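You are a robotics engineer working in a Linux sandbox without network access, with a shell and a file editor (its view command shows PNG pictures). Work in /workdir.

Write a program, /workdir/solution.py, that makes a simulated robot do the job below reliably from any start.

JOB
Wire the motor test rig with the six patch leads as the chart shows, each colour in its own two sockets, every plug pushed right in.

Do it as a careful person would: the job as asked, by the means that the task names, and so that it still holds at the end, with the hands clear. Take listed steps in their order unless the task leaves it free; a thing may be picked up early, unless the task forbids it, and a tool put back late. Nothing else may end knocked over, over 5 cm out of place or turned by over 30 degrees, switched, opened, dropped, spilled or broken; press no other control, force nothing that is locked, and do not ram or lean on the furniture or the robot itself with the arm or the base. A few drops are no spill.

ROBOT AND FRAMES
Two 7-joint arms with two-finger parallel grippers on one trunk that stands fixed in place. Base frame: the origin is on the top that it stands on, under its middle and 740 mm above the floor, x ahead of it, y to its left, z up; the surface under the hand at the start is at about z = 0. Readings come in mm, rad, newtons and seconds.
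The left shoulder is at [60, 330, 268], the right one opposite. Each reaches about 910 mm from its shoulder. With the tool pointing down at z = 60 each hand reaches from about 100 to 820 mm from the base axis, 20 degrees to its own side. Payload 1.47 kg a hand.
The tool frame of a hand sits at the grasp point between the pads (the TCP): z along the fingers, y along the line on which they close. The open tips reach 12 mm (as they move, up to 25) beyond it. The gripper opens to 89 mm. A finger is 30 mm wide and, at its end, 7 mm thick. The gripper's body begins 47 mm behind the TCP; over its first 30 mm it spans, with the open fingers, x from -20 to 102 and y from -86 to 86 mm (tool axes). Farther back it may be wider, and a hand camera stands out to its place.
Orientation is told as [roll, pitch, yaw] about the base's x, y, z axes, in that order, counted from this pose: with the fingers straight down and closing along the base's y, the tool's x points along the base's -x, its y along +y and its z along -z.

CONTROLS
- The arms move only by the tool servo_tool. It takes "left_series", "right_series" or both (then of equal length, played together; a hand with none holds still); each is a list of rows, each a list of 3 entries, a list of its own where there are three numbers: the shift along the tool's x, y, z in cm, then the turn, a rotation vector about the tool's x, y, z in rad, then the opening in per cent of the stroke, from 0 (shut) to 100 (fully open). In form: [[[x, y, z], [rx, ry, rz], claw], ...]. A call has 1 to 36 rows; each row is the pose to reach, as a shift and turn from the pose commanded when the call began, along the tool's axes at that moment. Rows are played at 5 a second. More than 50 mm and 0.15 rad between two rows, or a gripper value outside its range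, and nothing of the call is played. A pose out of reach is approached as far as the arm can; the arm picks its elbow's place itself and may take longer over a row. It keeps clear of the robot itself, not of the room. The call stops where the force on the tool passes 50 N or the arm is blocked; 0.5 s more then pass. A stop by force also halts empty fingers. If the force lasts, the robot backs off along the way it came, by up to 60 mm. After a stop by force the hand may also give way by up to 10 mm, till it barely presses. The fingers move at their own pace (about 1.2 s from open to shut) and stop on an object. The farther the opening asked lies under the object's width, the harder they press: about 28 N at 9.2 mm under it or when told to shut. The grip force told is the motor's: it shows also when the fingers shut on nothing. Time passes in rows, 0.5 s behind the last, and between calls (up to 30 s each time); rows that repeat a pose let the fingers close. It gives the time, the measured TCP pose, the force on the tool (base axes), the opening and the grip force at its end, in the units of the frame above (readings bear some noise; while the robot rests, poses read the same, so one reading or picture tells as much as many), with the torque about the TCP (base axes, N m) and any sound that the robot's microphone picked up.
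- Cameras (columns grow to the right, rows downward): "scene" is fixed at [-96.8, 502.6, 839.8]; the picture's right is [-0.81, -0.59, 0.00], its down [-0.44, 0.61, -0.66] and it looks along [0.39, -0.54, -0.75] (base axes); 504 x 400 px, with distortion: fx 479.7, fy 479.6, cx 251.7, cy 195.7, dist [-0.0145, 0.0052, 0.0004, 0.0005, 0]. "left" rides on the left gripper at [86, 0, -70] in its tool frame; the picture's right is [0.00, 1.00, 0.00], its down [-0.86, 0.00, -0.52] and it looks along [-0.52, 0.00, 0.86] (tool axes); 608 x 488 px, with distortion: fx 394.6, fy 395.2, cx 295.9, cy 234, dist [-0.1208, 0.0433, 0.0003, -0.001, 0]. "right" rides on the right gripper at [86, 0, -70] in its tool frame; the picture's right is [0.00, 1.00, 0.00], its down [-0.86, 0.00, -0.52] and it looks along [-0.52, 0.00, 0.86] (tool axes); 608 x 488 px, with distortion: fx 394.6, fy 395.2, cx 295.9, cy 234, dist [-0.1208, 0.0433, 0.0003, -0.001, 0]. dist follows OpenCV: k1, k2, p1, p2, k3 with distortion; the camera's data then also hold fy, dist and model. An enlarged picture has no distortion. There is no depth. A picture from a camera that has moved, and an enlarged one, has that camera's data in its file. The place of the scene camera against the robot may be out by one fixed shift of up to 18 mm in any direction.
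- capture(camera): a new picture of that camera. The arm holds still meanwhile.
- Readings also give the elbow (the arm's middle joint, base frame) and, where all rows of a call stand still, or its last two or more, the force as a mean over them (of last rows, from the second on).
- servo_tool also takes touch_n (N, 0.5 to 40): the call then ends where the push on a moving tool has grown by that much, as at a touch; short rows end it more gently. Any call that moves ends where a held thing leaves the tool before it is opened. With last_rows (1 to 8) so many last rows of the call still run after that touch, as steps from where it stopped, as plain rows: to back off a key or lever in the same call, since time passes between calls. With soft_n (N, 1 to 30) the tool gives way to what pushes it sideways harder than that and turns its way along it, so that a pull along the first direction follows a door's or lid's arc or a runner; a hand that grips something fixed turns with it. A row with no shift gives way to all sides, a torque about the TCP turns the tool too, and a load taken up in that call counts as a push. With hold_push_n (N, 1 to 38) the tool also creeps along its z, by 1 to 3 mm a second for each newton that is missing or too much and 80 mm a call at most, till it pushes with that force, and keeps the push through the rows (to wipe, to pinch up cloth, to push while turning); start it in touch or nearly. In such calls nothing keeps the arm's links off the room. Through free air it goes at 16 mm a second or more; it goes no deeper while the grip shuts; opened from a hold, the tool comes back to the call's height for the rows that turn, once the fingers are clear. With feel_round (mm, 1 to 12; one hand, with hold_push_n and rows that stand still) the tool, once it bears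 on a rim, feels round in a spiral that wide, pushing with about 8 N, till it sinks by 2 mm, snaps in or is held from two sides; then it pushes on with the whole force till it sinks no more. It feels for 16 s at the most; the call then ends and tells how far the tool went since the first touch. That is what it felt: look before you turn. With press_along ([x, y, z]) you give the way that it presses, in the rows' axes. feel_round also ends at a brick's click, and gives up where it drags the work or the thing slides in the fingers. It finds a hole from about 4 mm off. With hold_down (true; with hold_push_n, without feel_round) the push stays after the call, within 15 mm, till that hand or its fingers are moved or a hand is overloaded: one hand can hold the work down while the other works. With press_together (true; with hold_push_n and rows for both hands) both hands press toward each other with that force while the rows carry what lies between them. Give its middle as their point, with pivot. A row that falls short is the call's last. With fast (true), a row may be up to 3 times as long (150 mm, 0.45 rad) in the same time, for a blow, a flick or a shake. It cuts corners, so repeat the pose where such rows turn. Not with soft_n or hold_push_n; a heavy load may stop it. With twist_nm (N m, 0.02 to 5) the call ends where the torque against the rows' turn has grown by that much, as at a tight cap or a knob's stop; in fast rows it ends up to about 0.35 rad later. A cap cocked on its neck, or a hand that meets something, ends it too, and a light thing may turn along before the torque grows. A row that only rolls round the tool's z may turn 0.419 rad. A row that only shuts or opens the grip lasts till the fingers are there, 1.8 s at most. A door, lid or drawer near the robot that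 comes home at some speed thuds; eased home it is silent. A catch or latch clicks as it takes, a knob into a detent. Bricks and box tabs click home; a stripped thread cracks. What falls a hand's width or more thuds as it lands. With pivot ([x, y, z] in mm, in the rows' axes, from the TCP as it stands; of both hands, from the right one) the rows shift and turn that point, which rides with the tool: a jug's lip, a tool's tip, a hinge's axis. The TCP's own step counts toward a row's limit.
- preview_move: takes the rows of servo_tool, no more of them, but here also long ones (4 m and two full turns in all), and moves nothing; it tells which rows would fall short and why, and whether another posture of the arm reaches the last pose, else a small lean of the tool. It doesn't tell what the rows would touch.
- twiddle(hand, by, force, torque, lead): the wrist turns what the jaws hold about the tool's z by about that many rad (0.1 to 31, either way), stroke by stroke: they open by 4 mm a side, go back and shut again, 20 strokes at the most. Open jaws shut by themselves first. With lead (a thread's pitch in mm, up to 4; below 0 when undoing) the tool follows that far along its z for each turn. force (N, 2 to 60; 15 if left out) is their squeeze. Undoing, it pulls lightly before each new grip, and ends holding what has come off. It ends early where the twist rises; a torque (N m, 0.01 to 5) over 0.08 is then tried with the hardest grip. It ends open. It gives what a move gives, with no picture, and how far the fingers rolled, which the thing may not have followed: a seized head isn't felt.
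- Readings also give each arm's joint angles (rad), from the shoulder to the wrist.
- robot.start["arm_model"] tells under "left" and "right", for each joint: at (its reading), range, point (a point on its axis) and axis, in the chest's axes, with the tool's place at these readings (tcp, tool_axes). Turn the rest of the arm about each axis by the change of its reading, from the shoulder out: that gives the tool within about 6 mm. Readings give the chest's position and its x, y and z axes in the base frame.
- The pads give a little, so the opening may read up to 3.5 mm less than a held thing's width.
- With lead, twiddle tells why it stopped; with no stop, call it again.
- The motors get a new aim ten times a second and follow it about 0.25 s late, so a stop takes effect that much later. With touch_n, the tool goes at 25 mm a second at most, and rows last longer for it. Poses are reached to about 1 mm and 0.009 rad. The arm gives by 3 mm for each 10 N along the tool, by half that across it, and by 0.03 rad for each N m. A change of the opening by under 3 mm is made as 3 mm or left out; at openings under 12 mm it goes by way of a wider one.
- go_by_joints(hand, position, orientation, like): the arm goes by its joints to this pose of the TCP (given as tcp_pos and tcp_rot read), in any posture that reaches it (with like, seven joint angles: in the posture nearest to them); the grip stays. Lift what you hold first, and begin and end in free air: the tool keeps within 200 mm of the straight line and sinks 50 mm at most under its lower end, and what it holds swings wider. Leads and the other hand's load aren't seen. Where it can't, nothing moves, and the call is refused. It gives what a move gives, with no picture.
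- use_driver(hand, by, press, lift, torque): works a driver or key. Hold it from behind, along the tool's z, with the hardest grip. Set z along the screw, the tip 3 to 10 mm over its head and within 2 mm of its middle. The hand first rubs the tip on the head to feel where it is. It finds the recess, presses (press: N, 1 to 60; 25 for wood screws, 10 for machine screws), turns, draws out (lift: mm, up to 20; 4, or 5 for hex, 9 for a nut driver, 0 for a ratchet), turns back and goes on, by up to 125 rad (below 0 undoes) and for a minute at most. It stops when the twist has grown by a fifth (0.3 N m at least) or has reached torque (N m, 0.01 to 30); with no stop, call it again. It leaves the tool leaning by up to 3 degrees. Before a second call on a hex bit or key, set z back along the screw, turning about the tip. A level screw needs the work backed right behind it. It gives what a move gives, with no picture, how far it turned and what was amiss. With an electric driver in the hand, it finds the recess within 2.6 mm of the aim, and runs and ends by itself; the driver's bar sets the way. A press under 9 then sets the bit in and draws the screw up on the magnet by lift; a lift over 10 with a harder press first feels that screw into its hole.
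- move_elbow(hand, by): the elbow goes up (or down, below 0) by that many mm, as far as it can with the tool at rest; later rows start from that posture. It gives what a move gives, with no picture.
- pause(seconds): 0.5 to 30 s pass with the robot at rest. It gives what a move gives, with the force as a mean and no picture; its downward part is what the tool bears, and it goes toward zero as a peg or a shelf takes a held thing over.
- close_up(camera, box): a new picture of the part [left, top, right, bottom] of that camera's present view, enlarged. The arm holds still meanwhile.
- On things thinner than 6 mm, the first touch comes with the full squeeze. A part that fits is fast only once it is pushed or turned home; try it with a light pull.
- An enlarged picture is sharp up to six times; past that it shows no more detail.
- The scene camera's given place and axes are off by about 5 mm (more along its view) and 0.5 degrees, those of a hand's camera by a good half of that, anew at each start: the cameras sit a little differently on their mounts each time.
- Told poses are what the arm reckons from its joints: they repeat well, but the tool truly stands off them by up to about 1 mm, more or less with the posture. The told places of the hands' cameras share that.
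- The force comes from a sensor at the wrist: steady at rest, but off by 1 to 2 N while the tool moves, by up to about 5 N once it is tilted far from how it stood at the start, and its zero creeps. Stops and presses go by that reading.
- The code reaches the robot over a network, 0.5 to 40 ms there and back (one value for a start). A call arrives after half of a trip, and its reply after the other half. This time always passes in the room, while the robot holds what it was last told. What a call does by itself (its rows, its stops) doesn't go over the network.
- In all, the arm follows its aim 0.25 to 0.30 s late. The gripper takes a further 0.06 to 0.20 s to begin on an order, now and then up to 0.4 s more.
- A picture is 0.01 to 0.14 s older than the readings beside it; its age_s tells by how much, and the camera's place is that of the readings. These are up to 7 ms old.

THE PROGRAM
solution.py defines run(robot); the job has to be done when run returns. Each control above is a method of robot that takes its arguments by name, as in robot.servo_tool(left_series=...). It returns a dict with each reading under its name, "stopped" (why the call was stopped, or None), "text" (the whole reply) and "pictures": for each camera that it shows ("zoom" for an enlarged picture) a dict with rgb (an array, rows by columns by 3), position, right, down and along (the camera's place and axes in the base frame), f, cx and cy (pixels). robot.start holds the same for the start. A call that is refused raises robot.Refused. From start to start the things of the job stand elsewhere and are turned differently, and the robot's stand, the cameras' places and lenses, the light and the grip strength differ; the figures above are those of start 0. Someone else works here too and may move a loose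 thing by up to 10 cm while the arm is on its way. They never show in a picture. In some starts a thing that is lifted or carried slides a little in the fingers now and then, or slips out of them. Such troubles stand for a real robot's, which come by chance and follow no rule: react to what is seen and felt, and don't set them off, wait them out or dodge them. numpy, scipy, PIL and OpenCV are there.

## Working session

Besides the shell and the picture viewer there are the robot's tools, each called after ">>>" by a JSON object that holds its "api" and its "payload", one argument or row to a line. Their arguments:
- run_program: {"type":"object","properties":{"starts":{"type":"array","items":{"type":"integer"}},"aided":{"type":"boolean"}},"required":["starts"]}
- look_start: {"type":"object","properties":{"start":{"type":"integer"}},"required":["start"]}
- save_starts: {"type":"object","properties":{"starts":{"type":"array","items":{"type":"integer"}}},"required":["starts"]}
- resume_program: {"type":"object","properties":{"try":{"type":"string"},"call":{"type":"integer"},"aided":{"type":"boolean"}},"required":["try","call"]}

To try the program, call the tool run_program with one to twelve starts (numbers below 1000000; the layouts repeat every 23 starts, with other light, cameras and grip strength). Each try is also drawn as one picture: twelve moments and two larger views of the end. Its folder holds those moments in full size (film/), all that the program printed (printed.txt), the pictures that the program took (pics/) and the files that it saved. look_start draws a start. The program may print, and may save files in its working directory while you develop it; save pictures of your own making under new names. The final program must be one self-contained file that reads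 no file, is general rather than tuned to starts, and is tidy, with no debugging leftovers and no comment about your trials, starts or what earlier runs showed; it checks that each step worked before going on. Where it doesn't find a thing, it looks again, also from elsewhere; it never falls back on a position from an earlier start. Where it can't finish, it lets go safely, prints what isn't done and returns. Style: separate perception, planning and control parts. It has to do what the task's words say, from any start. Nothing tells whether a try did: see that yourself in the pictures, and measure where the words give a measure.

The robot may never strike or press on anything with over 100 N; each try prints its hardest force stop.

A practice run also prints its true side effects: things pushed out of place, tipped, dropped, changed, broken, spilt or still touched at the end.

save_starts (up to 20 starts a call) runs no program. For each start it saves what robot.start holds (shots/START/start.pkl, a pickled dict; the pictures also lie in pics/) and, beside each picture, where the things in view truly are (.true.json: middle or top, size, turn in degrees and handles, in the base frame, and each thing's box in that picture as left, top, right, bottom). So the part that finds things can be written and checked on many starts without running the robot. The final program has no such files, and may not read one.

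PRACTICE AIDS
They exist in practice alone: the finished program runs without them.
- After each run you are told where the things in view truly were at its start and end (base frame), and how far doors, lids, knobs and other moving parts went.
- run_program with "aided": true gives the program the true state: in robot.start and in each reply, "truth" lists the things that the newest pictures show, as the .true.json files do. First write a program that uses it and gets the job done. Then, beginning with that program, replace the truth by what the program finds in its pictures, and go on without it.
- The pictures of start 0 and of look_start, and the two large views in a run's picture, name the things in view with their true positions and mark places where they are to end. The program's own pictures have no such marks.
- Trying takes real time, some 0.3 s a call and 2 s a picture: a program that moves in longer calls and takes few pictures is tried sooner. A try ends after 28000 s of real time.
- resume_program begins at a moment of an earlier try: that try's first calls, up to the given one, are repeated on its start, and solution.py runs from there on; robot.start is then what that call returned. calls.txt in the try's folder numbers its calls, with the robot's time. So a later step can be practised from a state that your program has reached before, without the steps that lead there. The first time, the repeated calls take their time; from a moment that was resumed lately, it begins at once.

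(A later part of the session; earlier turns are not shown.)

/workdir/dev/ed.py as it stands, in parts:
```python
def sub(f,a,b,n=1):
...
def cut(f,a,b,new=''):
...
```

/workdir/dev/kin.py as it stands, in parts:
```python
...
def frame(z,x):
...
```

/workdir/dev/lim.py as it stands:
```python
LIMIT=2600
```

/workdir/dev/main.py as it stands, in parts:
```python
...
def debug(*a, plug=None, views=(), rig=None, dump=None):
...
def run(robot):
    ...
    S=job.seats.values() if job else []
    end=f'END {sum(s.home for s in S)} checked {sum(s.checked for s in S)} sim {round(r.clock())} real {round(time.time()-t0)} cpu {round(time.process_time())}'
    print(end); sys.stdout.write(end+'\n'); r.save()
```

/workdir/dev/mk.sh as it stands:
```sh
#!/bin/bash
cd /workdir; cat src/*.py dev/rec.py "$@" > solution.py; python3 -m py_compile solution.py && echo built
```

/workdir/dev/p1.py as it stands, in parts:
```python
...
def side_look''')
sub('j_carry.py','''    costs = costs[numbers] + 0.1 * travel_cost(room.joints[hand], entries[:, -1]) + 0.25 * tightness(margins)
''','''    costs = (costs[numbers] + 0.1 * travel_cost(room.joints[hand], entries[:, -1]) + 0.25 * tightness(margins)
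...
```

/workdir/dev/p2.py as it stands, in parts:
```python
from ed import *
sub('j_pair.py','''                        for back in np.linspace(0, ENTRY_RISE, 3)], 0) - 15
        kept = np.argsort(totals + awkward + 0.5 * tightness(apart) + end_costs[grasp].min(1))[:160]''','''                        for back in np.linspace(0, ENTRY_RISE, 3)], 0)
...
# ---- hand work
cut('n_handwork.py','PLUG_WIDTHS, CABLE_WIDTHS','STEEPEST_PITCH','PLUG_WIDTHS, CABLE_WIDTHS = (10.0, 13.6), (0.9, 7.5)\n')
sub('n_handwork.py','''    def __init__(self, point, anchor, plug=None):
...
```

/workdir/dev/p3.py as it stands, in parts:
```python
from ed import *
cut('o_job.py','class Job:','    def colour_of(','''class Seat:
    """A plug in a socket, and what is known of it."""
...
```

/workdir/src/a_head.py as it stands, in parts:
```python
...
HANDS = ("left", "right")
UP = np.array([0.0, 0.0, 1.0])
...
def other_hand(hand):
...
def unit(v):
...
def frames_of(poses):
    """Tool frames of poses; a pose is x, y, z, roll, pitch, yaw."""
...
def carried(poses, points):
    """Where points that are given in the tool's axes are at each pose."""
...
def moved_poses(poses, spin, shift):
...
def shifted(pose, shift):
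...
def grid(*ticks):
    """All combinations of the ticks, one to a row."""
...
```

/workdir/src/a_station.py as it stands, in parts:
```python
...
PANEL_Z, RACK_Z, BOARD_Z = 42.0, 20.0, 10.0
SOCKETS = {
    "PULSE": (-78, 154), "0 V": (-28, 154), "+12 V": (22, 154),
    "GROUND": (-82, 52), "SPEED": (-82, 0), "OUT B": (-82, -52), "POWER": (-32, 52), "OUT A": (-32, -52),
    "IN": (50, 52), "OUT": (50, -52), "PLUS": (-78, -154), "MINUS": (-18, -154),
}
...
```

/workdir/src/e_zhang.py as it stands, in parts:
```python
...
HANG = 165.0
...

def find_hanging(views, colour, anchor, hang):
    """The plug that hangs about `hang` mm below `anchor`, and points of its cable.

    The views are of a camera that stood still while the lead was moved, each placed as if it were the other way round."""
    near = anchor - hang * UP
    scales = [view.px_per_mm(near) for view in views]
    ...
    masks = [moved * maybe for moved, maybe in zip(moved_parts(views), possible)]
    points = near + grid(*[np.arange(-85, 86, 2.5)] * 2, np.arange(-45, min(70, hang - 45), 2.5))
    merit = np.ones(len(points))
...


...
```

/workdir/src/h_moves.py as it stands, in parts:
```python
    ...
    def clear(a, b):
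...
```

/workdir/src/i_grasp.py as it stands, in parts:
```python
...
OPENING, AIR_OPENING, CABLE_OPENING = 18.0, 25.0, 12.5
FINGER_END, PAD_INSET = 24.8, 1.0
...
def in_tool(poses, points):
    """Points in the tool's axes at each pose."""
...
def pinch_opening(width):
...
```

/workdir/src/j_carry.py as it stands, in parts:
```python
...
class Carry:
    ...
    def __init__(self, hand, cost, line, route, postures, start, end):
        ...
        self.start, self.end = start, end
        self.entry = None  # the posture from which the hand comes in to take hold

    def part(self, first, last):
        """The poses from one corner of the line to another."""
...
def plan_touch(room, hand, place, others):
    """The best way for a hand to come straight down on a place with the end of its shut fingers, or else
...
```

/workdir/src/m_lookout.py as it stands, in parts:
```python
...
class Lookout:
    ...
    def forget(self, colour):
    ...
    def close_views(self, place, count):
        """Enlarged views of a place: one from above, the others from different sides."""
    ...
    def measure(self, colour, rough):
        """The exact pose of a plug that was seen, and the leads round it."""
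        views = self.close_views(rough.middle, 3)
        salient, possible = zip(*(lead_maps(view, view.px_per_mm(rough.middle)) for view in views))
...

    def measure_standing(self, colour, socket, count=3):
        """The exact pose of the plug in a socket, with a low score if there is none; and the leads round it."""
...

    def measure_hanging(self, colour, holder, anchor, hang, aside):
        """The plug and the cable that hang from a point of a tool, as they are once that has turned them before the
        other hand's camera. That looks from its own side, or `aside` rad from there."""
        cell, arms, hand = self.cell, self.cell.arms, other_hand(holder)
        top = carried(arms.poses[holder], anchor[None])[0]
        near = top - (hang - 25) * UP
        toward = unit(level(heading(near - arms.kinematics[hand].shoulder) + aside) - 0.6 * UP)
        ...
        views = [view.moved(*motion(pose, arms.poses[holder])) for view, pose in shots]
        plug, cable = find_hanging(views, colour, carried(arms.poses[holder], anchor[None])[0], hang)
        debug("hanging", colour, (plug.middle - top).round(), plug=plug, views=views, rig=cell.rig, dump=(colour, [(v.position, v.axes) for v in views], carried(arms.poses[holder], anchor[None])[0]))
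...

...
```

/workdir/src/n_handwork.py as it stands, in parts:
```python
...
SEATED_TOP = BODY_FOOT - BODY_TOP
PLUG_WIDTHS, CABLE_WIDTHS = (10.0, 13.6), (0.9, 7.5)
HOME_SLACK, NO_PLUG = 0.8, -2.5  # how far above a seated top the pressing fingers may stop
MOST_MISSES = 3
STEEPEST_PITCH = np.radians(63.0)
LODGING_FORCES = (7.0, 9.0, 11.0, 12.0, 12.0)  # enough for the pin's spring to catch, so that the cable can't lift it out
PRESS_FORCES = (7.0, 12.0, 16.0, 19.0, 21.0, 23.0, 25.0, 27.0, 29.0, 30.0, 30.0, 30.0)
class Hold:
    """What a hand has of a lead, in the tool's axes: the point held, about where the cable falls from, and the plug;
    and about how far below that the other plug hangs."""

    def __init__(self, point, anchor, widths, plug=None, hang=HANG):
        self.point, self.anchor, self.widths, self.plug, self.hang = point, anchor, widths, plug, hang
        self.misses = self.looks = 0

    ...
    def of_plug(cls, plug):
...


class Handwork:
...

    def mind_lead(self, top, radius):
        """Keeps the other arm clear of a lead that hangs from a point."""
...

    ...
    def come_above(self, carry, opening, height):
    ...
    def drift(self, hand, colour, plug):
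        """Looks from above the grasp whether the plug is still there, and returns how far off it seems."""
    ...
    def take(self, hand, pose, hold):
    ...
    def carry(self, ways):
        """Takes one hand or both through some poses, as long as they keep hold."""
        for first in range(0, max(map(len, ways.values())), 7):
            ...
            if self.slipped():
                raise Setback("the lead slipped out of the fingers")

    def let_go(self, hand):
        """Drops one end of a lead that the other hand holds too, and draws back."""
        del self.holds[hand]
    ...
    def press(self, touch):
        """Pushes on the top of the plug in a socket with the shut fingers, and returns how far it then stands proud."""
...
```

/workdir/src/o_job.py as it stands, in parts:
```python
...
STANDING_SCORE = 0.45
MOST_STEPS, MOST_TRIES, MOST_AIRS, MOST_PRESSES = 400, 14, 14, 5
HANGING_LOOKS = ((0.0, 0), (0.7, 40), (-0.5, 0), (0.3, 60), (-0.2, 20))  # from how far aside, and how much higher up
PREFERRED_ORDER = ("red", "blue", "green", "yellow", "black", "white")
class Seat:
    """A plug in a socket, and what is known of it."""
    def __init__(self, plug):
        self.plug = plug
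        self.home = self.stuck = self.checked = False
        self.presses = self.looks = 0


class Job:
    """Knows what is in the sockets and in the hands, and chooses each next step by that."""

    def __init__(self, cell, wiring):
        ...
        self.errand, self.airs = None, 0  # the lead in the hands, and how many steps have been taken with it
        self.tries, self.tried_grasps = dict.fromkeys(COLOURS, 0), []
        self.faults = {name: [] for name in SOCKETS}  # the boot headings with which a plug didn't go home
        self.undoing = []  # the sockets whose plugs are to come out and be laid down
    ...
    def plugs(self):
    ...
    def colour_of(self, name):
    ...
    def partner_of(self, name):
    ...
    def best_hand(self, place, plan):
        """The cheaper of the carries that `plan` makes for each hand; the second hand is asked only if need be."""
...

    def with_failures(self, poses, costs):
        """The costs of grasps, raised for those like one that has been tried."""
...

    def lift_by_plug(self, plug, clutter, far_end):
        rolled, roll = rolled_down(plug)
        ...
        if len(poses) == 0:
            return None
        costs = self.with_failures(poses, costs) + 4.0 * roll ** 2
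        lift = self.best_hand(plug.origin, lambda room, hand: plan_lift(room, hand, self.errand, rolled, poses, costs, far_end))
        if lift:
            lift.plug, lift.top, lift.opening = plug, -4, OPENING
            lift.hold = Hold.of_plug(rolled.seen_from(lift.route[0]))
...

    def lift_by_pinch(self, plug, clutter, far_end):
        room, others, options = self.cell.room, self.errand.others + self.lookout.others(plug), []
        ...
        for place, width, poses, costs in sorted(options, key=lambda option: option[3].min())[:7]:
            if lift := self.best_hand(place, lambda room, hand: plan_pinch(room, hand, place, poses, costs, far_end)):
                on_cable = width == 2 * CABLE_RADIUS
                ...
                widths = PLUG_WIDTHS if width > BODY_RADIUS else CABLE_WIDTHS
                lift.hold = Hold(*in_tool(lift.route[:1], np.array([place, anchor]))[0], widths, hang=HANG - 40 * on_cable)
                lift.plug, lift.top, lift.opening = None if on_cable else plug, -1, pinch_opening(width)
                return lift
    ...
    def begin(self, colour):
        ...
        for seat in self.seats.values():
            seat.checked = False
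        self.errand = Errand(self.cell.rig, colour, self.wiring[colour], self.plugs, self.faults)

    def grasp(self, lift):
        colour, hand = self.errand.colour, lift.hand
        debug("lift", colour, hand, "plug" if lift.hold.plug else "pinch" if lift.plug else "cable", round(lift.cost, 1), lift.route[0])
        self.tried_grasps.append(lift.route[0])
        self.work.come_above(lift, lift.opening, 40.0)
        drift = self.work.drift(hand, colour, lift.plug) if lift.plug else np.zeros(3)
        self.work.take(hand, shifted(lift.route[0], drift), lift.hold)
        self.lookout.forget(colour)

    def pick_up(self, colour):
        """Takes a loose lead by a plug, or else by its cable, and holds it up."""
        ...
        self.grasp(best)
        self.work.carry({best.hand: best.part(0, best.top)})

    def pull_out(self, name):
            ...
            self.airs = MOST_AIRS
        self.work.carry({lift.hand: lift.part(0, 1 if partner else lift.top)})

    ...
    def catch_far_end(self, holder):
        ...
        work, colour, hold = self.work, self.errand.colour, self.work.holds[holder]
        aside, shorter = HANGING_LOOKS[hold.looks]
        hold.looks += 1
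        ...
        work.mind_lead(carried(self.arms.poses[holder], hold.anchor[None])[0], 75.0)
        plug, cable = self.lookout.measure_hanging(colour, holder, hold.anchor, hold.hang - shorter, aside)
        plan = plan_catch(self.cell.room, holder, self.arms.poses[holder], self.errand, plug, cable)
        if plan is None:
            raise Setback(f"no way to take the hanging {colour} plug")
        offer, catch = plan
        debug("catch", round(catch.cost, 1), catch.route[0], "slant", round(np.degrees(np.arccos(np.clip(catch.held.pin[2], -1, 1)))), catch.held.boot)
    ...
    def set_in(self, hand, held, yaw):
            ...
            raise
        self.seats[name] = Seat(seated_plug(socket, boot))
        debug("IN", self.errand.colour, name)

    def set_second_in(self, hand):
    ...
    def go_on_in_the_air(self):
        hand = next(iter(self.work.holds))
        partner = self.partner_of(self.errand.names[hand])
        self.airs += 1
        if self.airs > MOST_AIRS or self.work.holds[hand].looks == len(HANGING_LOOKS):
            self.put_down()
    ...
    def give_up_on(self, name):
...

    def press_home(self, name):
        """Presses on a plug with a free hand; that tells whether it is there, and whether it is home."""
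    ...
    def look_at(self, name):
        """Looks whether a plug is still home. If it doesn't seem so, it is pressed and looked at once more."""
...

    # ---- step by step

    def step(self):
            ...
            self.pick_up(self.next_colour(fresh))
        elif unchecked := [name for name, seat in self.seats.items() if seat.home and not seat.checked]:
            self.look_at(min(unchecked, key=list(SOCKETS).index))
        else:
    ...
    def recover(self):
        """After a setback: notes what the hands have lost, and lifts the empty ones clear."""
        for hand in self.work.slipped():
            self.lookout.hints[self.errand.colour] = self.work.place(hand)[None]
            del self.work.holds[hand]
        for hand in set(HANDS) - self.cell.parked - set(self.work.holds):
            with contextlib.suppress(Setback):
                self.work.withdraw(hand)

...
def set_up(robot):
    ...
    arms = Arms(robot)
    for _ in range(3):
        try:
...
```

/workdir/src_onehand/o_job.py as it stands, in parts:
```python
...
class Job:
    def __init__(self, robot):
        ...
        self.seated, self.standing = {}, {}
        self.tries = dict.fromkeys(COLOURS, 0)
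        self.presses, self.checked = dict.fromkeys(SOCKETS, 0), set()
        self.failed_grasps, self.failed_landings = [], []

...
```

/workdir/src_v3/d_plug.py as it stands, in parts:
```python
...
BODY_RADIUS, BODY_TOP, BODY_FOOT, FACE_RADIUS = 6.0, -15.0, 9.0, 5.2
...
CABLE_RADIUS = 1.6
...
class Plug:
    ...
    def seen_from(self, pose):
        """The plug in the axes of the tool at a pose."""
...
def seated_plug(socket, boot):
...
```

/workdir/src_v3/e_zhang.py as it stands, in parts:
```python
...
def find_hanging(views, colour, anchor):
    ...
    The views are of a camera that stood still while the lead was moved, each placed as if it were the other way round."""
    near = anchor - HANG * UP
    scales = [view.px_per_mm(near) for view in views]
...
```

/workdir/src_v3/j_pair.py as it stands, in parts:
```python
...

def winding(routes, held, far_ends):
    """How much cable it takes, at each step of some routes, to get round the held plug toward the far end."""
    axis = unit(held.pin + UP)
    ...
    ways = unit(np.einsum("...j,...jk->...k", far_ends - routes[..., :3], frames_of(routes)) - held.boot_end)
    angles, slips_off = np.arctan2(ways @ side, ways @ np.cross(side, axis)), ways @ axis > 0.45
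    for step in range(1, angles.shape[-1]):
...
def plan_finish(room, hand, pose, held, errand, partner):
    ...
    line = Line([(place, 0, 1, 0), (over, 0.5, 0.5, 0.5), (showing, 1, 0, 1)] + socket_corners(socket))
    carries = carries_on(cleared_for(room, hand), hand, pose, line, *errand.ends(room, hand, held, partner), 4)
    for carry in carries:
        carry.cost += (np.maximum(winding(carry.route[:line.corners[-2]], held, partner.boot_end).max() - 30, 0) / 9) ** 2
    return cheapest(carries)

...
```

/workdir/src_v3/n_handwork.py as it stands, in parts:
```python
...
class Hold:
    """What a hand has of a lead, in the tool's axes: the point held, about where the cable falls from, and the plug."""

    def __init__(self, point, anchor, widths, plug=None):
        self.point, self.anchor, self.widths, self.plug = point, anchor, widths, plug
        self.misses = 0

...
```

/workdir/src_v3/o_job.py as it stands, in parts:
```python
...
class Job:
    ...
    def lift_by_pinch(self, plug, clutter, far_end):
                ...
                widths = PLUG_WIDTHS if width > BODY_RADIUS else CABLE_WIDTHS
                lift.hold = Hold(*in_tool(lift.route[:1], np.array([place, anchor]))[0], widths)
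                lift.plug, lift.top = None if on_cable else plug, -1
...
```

```bash
cd /workdir; cp -r src src_v4; cd dev; cat > x.py <<'EOF'
from ed import *
# winding
sub('j_pair.py','''def winding(routes, held, far_ends):
    """How much cable it takes, at each step of some routes, to get round the held plug toward the far end."""''','''def winding(routes, held, far_ends, steep=0.45):
    """How much cable it takes, at each step of some routes, to get round the held plug toward the far end. A turn
    slips off where the cosine between the way there and the fingers is above `steep`."""''')
sub('j_pair.py','ways @ axis > 0.45','ways @ axis > steep')
sub('j_pair.py','''*errand.ends(room, hand, held, partner), 4)
    for carry in carries:
        carry.cost += (np.maximum(winding(carry.route[:line.corners[-2]], held, partner.boot_end).max() - 30, 0) / 9) ** 2
''','''*errand.ends(room, hand, held, partner), 8)
    for carry in carries:
        wound = winding(carry.route[:line.corners[-2]], held, partner.boot_end, 0.85).max()
        carry.cost += min((max(wound - 30, 0) / 9) ** 2, 3.0)
''')
# hanging volume
sub('e_zhang.py','''def find_hanging(views, colour, anchor, hang):
    """The plug that hangs about `hang` mm below `anchor`, and points of its cable.
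''','''def find_hanging(views, colour, anchor, least):
    """The plug that hangs at least so far below `anchor`, and points of its cable.
''')
sub('e_zhang.py','near = anchor - hang * UP','near = anchor - HANG * UP')
sub('e_zhang.py','''points = near + grid(*[np.arange(-85, 86, 2.5)] * 2, np.arange(-45, min(70, hang - 45), 2.5))''','''points = near + grid(*[np.arange(-85, 86, 2.5)] * 2, np.arange(-45, HANG - least, 2.5))''')
sub('m_lookout.py','def measure_hanging(self, colour, holder, anchor, hang, aside):','def measure_hanging(self, colour, holder, anchor, least, aside):')
sub('m_lookout.py','''        """The plug and the cable that hang from a point of a tool, as they are once that has turned them before the
        other hand's camera. That looks from its own side, or `aside` rad from there."""''','''        """The plug that hangs at least so far below a point of a tool, and its cable, as they are once the tool has
        turned them before the other hand's camera. That looks from its own side, or `aside` rad from there."""''')
sub('m_lookout.py','near = top - (hang - 25) * UP','near = top - (least + HANG + 20) / 2 * UP')
sub('m_lookout.py','anchor[None])[0], hang)','anchor[None])[0], least)')
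sub('n_handwork.py','''    """What a hand has of a lead, in the tool's axes: the point held, about where the cable falls from, and the plug;
    and about how far below that the other plug hangs."""

    def __init__(self, point, anchor, widths, plug=None, hang=HANG):
        self.point, self.anchor, self.widths, self.plug, self.hang = point, anchor, widths, plug, hang
''','''    """What a hand has of a lead, in the tool's axes: the point held, about where the cable falls from, and the plug."""

    def __init__(self, point, anchor, widths, plug=None):
        self.point, self.anchor, self.widths, self.plug = point, anchor, widths, plug
''')
sub('o_job.py',', widths, hang=HANG - 40 * on_cable)',', widths)')
sub('o_job.py','''HANGING_LOOKS = ((0.0, 0), (0.7, 40), (-0.5, 0), (0.3, 60), (-0.2, 20))  # from how far aside, and how much higher up''',
'''HANGING_LOOKS = ((0.0, 80), (0.7, 60), (-0.5, 80), (0.3, 45), (-0.2, 70))  # from how far aside, and from how far down on''')
sub('o_job.py','aside, shorter = HANGING_LOOKS','aside, least = HANGING_LOOKS')
sub('o_job.py','hold.anchor, hold.hang - shorter, aside)','hold.anchor, least, aside)')
sub('o_job.py','''        if plan is None:
            raise Setback(f"no way to take the hanging''','''        if plan is None:
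            hold.looks += 1
            raise Setback(f"no way to take the hanging''')
# taut
sub('n_handwork.py','MOST_MISSES = 3\n','MOST_MISSES = 3\nTAUT_FORCE = 9.0\n')
sub('n_handwork.py','''    def mind_lead(''','''    def strained(self):
        """The hands that are pulled hard by what they hold."""
        return [hand for hand in self.holds if np.linalg.norm(self.arms.forces[hand]) > TAUT_FORCE]

    def slacken(self):
        """Gives way to a taut cable. The hold that does so isn't to be relied on any more."""
        for hand in self.strained()[:1]:
            self.holds[hand].misses += MOST_MISSES
            self.arms.move(hand, shifted(self.arms.poses[hand], 18 * unit(self.arms.forces[hand])), 10.0)

    def mind_lead(''')
sub('n_handwork.py','as long as they keep hold."""','as long as they keep hold and the cable stays slack."""')
sub('n_handwork.py','''                raise Setback("the lead slipped out of the fingers")
''','''                raise Setback("the lead slipped out of the fingers")
            if self.strained():
                raise Setback("the cable has come taut")
''')
sub('o_job.py','''        hand = next(iter(self.work.holds))
        partner = self.partner_of(self.errand.names[hand])
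        self.airs += 1
        if self.airs > MOST_AIRS or self.work.holds[hand].looks == len(HANGING_LOOKS):''','''        hand, hold = next(iter(self.work.holds.items()))
        partner = self.partner_of(self.errand.names[hand])
        self.airs += 1
        if self.airs > MOST_AIRS or hold.looks >= len(HANGING_LOOKS) or hold.misses >= 2 * MOST_MISSES:''')
sub('o_job.py','''        """After a setback: notes what the hands have lost, and lifts the empty ones clear."""''','''        """After a setback: notes what the hands have lost, slackens the cable, and lifts the empty hands clear."""''')
sub('o_job.py','''            del self.work.holds[hand]
        for hand in set(HANDS)''','''            del self.work.holds[hand]
        with contextlib.suppress(Setback):
            self.work.slacken()
        for hand in set(HANDS)''')
# tried grasps
sub('o_job.py','''        self.tries, self.tried_grasps = dict.fromkeys(COLOURS, 0), []
''','''        self.tries = dict.fromkeys(COLOURS, 0)
        self.tried_grasps = {colour: [] for colour in COLOURS}  # (plug, pose) since a plug of that colour last went in
''')
cut('o_job.py','    def with_failures(','    def lift_by_plug(','''    def with_failures(self, plug, poses, costs):
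        """The costs of grasps at a plug, raised for those like one that has been tried, even if that has shifted it."""
        tip = FINGER_END * UP[None]
        for before, pose in self.tried_grasps[self.errand.colour]:
            if np.linalg.norm(before.origin - plug.origin) < 50:
                spin = plug.frame @ before.frame.T
                pose = moved_poses(pose, spin, plug.origin - spin @ before.origin)
                apart = np.linalg.norm(carried(poses, tip)[:, 0] - carried(pose, tip), axis=1)
                costs = costs + 3.0 * np.exp(-(apart / 9) ** 2) * (frames_of(poses)[:, :, 1] @ frames_of(pose)[:, 1]) ** 4
        return costs

''')
sub('o_job.py','self.with_failures(poses, costs)','self.with_failures(plug, poses, costs)',0)
sub('o_job.py','''            lift.plug, lift.top, lift.opening = plug, -4, OPENING''','''            lift.plug, lift.top, lift.opening = plug, -4, OPENING''')
sub('o_job.py','''lift.plug, lift.top, lift.opening = None if on_cable else plug, -1, pinch_opening(width)''','''lift.plug, lift.top, lift.opening = plug, -1, pinch_opening(width)''')
sub('o_job.py','''"plug" if lift.hold.plug else "pinch" if lift.plug else "cable"''','''"plug" if lift.hold.plug else "pinch" if lift.opening == OPENING else "thin"''')
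sub('o_job.py','self.tried_grasps.append(lift.route[0])','self.tried_grasps[colour].append((lift.plug, lift.route[0]))')
sub('o_job.py','''        drift = self.work.drift(hand, colour, lift.plug) if lift.plug else np.zeros(3)''','''        drift = self.work.drift(hand, colour, lift.plug) if lift.hold.widths == PLUG_WIDTHS else np.zeros(3)''')
sub('o_job.py','''        self.seats[name] = Seat(seated_plug(socket, boot))
''','''        self.seats[name] = Seat(seated_plug(socket, boot))
        self.tried_grasps[self.errand.colour].clear()
''')
# final presses
sub('o_job.py','''        self.home = self.stuck = self.checked = False
        self.presses = self.looks = 0
''','''        self.home = self.stuck = False
        self.presses = 0
        self.checks_left = MOST_CHECKS  # none once it has been found home since a lead was last moved
''')
sub('o_job.py','MOST_STEPS, MOST_TRIES, MOST_AIRS, MOST_PRESSES = 400, 14, 14, 5','MOST_STEPS, MOST_TRIES, MOST_AIRS, MOST_PRESSES, MOST_CHECKS = 400, 14, 14, 5, 3')
sub('o_job.py','            seat.checked = False\n','            seat.checks_left = MOST_CHECKS\n')
cut('o_job.py','    def press_home(','    # ---- step by step','''    def press_on(self, name):
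        """Presses on a plug with a free hand, and tells whether it is then as low as it should be."""
        top = self.cell.rig.sockets[name] + SEATED_TOP * UP
        others = [plug for other, plug in self.plugs.items() if other != name]
        if self.work.holds:
            touch = plan_touch(self.cell.room, other_hand(next(iter(self.work.holds))), top, others)
        else:
            touch = self.best_hand(top, lambda room, hand: plan_touch(room, hand, top, others))
        if touch is None or (self.work.holds and touch.cost > GOOD_COST):
            raise Setback(f"no way to press the plug in {name}")
        proud = self.work.press(touch)
        if proud < NO_PLUG:
            del self.seats[name]
            self.lookout.hints[self.colour_of(name)] = top[None]
            raise Setback(f"there is no plug in {name}")
        return proud < HOME_SLACK

    def press_home(self, name):
        seat = self.seats[name]
        seat.presses += 1
        seat.stuck |= seat.presses > MOST_PRESSES
        if not self.press_on(name):
            self.give_up_on(name)
        seat.home, seat.stuck = True, False
        seat.checks_left = MOST_CHECKS if self.work.holds else 0
        debug("SEATED", name, sum(seat.home for seat in self.seats.values()))

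    def check(self, name):
        """Presses a plug once more, as a cable may have tugged at it since. If it seems proud, a cable may just lie
        across its top: a look tells."""
        seat = self.seats[name]
        seat.checks_left -= 1
        if not self.press_on(name):
            plug, _ = self.lookout.measure_standing(self.colour_of(name), self.cell.rig.sockets[name])
            if plug.score > STANDING_SCORE and plug.origin[2] - PANEL_Z - BODY_FOOT > 1.3:
                self.give_up_on(name)
        seat.checks_left = 0

''')
sub('o_job.py','''if seat.home and not seat.checked]:
            self.look_at(min(unchecked, key=list(SOCKETS).index))''','''if seat.home and seat.checks_left]:
            self.check(min(unchecked, key=lambda name: self.cell.rig.sockets[name][1]))''')
EOF
python3 x.py; sed -i 's/sum(s.checked for s in S)/sum(not s.checks_left for s in S)/' main.py; echo LIMIT=4500 > lim.py; cd ..; grep -n "count=3\|count)" src/m_lookout.py; grep -n "SOCKETS\b" src/a_station.py src/c_rig.py | head; cat src/a_station.py
```

```text
83:    def close_views(self, place, count):
86:        for _ in range(count):
106:    def measure_standing(self, colour, socket, count=3):
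109:        views = self.close_views(middle, count)
src/a_station.py:7:SOCKETS = {
src/a_station.py:12:SOCKET_POINTS = lifted(np.array(list(SOCKETS.values())), PANEL_Z)
src/a_station.py:40:        self.sockets = dict(zip(SOCKETS, self.to_base(SOCKET_POINTS)))

# ======================================================================
# The workstation, in the rig's own frame (origin on the table under the rig's middle)
# ======================================================================

PANEL_Z, RACK_Z, BOARD_Z = 42.0, 20.0, 10.0
SOCKETS = {
    "PULSE": (-78, 154), "0 V": (-28, 154), "+12 V": (22, 154),
    "GROUND": (-82, 52), "SPEED": (-82, 0), "OUT B": (-82, -52), "POWER": (-32, 52), "OUT A": (-32, -52),
    "IN": (50, 52), "OUT": (50, -52), "PLUS": (-78, -154), "MINUS": (-18, -154),
}
SOCKET_POINTS = lifted(np.array(list(SOCKETS.values())), PANEL_Z)
RING_RADIUS = 7.5

# Blocks that stand on the table: x from, x to, y from, y to, height.
MODULES = [(-111, 111, 105, 203, PANEL_Z), (-111, -5, -79, 79, PANEL_Z),
           (14, 111, -79, 79, PANEL_Z), (-111, 111, -203, -105, PANEL_Z)]
RACKS = [(-124, 124, 242, 366, RACK_Z), (-124, 124, -366, -242, RACK_Z)]
BOARD = (-120, 120, -213, 213, BOARD_Z)
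MOTOR = (53, 89, -188, -118, 78)
TRAY = (-135, 145, 408, 600, 9)
NEIGHBOURS = [(-150, 160, 600, 1500, 90), (180, 420, 530, 1500, 330), (-125, 135, 440, 600, 26)]
SURFACES = np.array(MODULES + RACKS + [BOARD, MOTOR], float)
BLOCKS = np.array(MODULES + RACKS + [BOARD, MOTOR, TRAY] + NEIGHBOURS, float)
SIDE_WALL_Y, BACK_WALL_X = -520.0, 410.0
TABLE_EDGE_X = -20.0  # in the base frame


def within(block, xy, margin=0.0):
    return ((xy[..., 0] > block[0] - margin) & (xy[..., 0] < block[1] + margin)
            & (xy[..., 1] > block[2] - margin) & (xy[..., 1] < block[3] + margin))


class Rig:
    """Where the rig stands in the base frame."""

    def __init__(self, x, y, yaw):
        self.place = np.array([x, y, yaw], float)
        self.origin, self.axes = np.array([x, y, 0.0]), turn(yaw * UP)
        self.sockets = dict(zip(SOCKETS, self.to_base(SOCKET_POINTS)))

    def to_base(self, points):
        return np.asarray(points, float) @ self.axes.T + self.origin

    def to_local(self, points):
        return (np.asarray(points, float) - self.origin) @ self.axes

    def height(self, points, margin=0.0):
        """Height of the highest surface within `margin` of each point."""
        local = self.to_local(lifted(points, 0.0))
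        return np.max([within(block, local, margin) * block[4] for block in SURFACES], 0)
```

```bash
cd /workdir/dev; cat > x.py <<'EOF'
from ed import *
sub('m_lookout.py','def measure_standing(self, colour, socket, count=3):','def measure_standing(self, colour, socket):')
sub('m_lookout.py','views = self.close_views(middle, count)','views = self.close_views(middle)')
sub('m_lookout.py','self.close_views(rough.middle, 3)','self.close_views(rough.middle)')
sub('m_lookout.py','def close_views(self, place, count):','def close_views(self, place):')
sub('m_lookout.py','for _ in range(count):','for _ in range(3):')
sub('o_job.py','''class Job:
''','''class Lift:
    """A way to take a lead by or near a plug, and to hold it up at the corner `top` of the carry's line."""

    def __init__(self, carry, top, plug, hold, opening, on_cable=False):
        self.carry, self.top, self.plug, self.hold, self.opening, self.on_cable = carry, top, plug, hold, opening, on_cable
        self.cost = carry.cost


class Job:
''')
cut('o_job.py','''        lift = self.best_hand(plug.origin, lambda''','    def lift_by_pinch','''        carry = self.best_hand(plug.origin, lambda room, hand: plan_lift(room, hand, self.errand, rolled, poses, costs, far_end))
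        return carry and Lift(carry, -4, plug, Hold.of_plug(rolled.seen_from(carry.route[0])), OPENING)

''')
cut('o_job.py','''            if lift := self.best_hand(place''','        return None','''            if carry := self.best_hand(place, lambda room, hand: plan_pinch(room, hand, place, poses, costs, far_end)):
                on_cable = width == 2 * CABLE_RADIUS
                anchor = place + 20 * unit(place - plug.origin) if on_cable else plug.boot_end + 15 * plug.boot
                widths = PLUG_WIDTHS if width > BODY_RADIUS else CABLE_WIDTHS
                hold = Hold(*in_tool(carry.route[:1], np.array([place, anchor]))[0], widths)
                return Lift(carry, -1, plug, hold, pinch_opening(width), on_cable)
''')
cut('o_job.py','    def grasp(self','    def pick_up','''    def grasp(self, lift):
        colour, hand, pose = self.errand.colour, lift.carry.hand, lift.carry.route[0]
        debug("lift", colour, hand, "plug" if lift.hold.plug else "cable" if lift.on_cable else "pinch", round(lift.cost, 1), pose)
        self.tried_grasps[colour].append((lift.plug, pose))
        self.work.come_above(lift.carry, lift.opening, 40.0)
        drift = np.zeros(3) if lift.on_cable else self.work.drift(hand, colour, lift.plug)
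        self.work.take(hand, shifted(pose, drift), lift.hold)
        self.lookout.forget(colour)

''')
sub('o_job.py','self.work.carry({best.hand: best.part(0, best.top)})','self.work.carry({best.carry.hand: best.carry.part(0, best.top)})')
sub('o_job.py','self.work.carry({lift.hand: lift.part(0, 1 if partner else lift.top)})','self.work.carry({lift.carry.hand: lift.carry.part(0, 1 if partner else lift.top)})')
sub('j_carry.py','''        self.entry = None  # the posture from which the hand comes in to take hold
''','''        self.entry = None  # the posture from which the hand comes in to take hold
        self.held = None  # the plug that it then has, in the tool's axes
''')
EOF
python3 x.py; cd ..; sed -n 75,135p src/o_job.py; cat dev/t.py | head -40
```

```text
        best = None
        for penalty, hand in zip((0.0, 0.5), self.cell.hands_for(place)):
            if best is None or best.cost > GOOD_COST - 1:
                if carry := plan(self.cell.room_for(hand), hand):
                    carry.cost += penalty
                    best = cheapest([best, carry])
        return best

    def with_failures(self, plug, poses, costs):
        """The costs of grasps at a plug, raised for those like one that has been tried, even if that has shifted it."""
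        tip = FINGER_END * UP[None]
        for before, pose in self.tried_grasps[self.errand.colour]:
            if np.linalg.norm(before.origin - plug.origin) < 50:
                spin = plug.frame @ before.frame.T
                pose = moved_poses(pose, spin, plug.origin - spin @ before.origin)
                apart = np.linalg.norm(carried(poses, tip)[:, 0] - carried(pose, tip), axis=1)
                costs = costs + 3.0 * np.exp(-(apart / 9) ** 2) * (frames_of(poses)[:, :, 1] @ frames_of(pose)[:, 1]) ** 4
        return costs

    def lift_by_plug(self, plug, clutter, far_end):
        rolled, roll = rolled_down(plug)
        poses, costs = plug_grasps(self.cell.room, rolled, clutter, self.errand.others + self.lookout.others(plug))
        debug("grasps", costs[:3], round(np.degrees(roll)))
        if len(poses) == 0:
            return None
        costs = self.with_failures(plug, poses, costs) + 4.0 * roll ** 2
        carry = self.best_hand(plug.origin, lambda room, hand: plan_lift(room, hand, self.errand, rolled, poses, costs, far_end))
        return carry and Lift(carry, -4, plug, Hold.of_plug(rolled.seen_from(carry.route[0])), OPENING)

    def lift_by_pinch(self, plug, clutter, far_end):
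        room, others, options = self.cell.room, self.errand.others + self.lookout.others(plug), []
        for place, way, width, cost in pinch_places(clutter, self.errand.colour, plug):
            poses, costs = pinches(room, clutter, plug, others, place, way, width)
            if len(poses):
                options.append((place, width, poses, self.with_failures(plug, poses, costs) + cost))
        for place, width, poses, costs in sorted(options, key=lambda option: option[3].min())[:7]:
            if carry := self.best_hand(place, lambda room, hand: plan_pinch(room, hand, place, poses, costs, far_end)):
                on_cable = width == 2 * CABLE_RADIUS
                anchor = place + 20 * unit(place - plug.origin) if on_cable else plug.boot_end + 15 * plug.boot
                widths = PLUG_WIDTHS if width > BODY_RADIUS else CABLE_WIDTHS
                hold = Hold(*in_tool(carry.route[:1], np.array([place, anchor]))[0], widths)
                return Lift(carry, -1, plug, hold, pinch_opening(width), on_cable)
        return None

    def begin(self, colour):
        self.tries[colour] += 1
        self.airs = 0
        for seat in self.seats.values():
            seat.checks_left = MOST_CHECKS
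        self.errand = Errand(self.cell.rig, colour, self.wiring[colour], self.plugs, self.faults)

    def grasp(self, lift):
        colour, hand, pose = self.errand.colour, lift.carry.hand, lift.carry.route[0]
        debug("lift", colour, hand, "plug" if lift.hold.plug else "cable" if lift.on_cable else "pinch", round(lift.cost, 1), pose)
        self.tried_grasps[colour].append((lift.plug, pose))
        self.work.come_above(lift.carry, lift.opening, 40.0)
        drift = np.zeros(3) if lift.on_cable else self.work.drift(hand, colour, lift.plug)
        self.work.take(hand, shifted(pose, drift), lift.hold)
        self.lookout.forget(colour)

    def pick_up(self, colour):
from t3 import *
import dbg
for xy,colour,(room,holder,pose,er,plug,cable,held) in cases(int(sys.argv[1])):
    t=time.time(); plan=plan_catch(room,holder,pose,er,plug,cable); t1=time.time()
    print('\n',xy,colour[:3],'t%.0f'%np.degrees(plug.tilt),plan and 'c%.1f s%d'%(plan[1].cost,np.degrees(np.arccos(np.clip(plan[1].held.pin[2],-1,1)))),'%.0fs'%(t1-t),end=' ')
    if not plan: continue
    of,ca=plan; room.joints[holder]=of.postures[-1]; room.joints[ca.hand]=ca.postures[0]
    d=plan_descent(room,{holder:of.route[-1],ca.hand:ca.route[0]},{holder:held,ca.hand:ca.held},er,ca.hand)
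    print(d and 'd%.1f'%d[0],'%.0fs'%(time.time()-t1),end=' ')
    if not d: continue
    for h,c in d[1].items(): room.joints[h]=c.postures[-1]
    to=plan_touch(room,ca.hand,er.sockets[ca.hand]+24*UP,[])
    print(to and 'touch %.1f p%.1f'%(to.cost,to.route[0][4]),to and len(free_path(room,ca.hand,to.entry,np.random.default_rng(0)) or []),end='')
```

```bash
cd /workdir; dev/mk.sh dev/main.py dev/lim.py; cp solution.py /tmp/sol_038.py
```

```text
built
```

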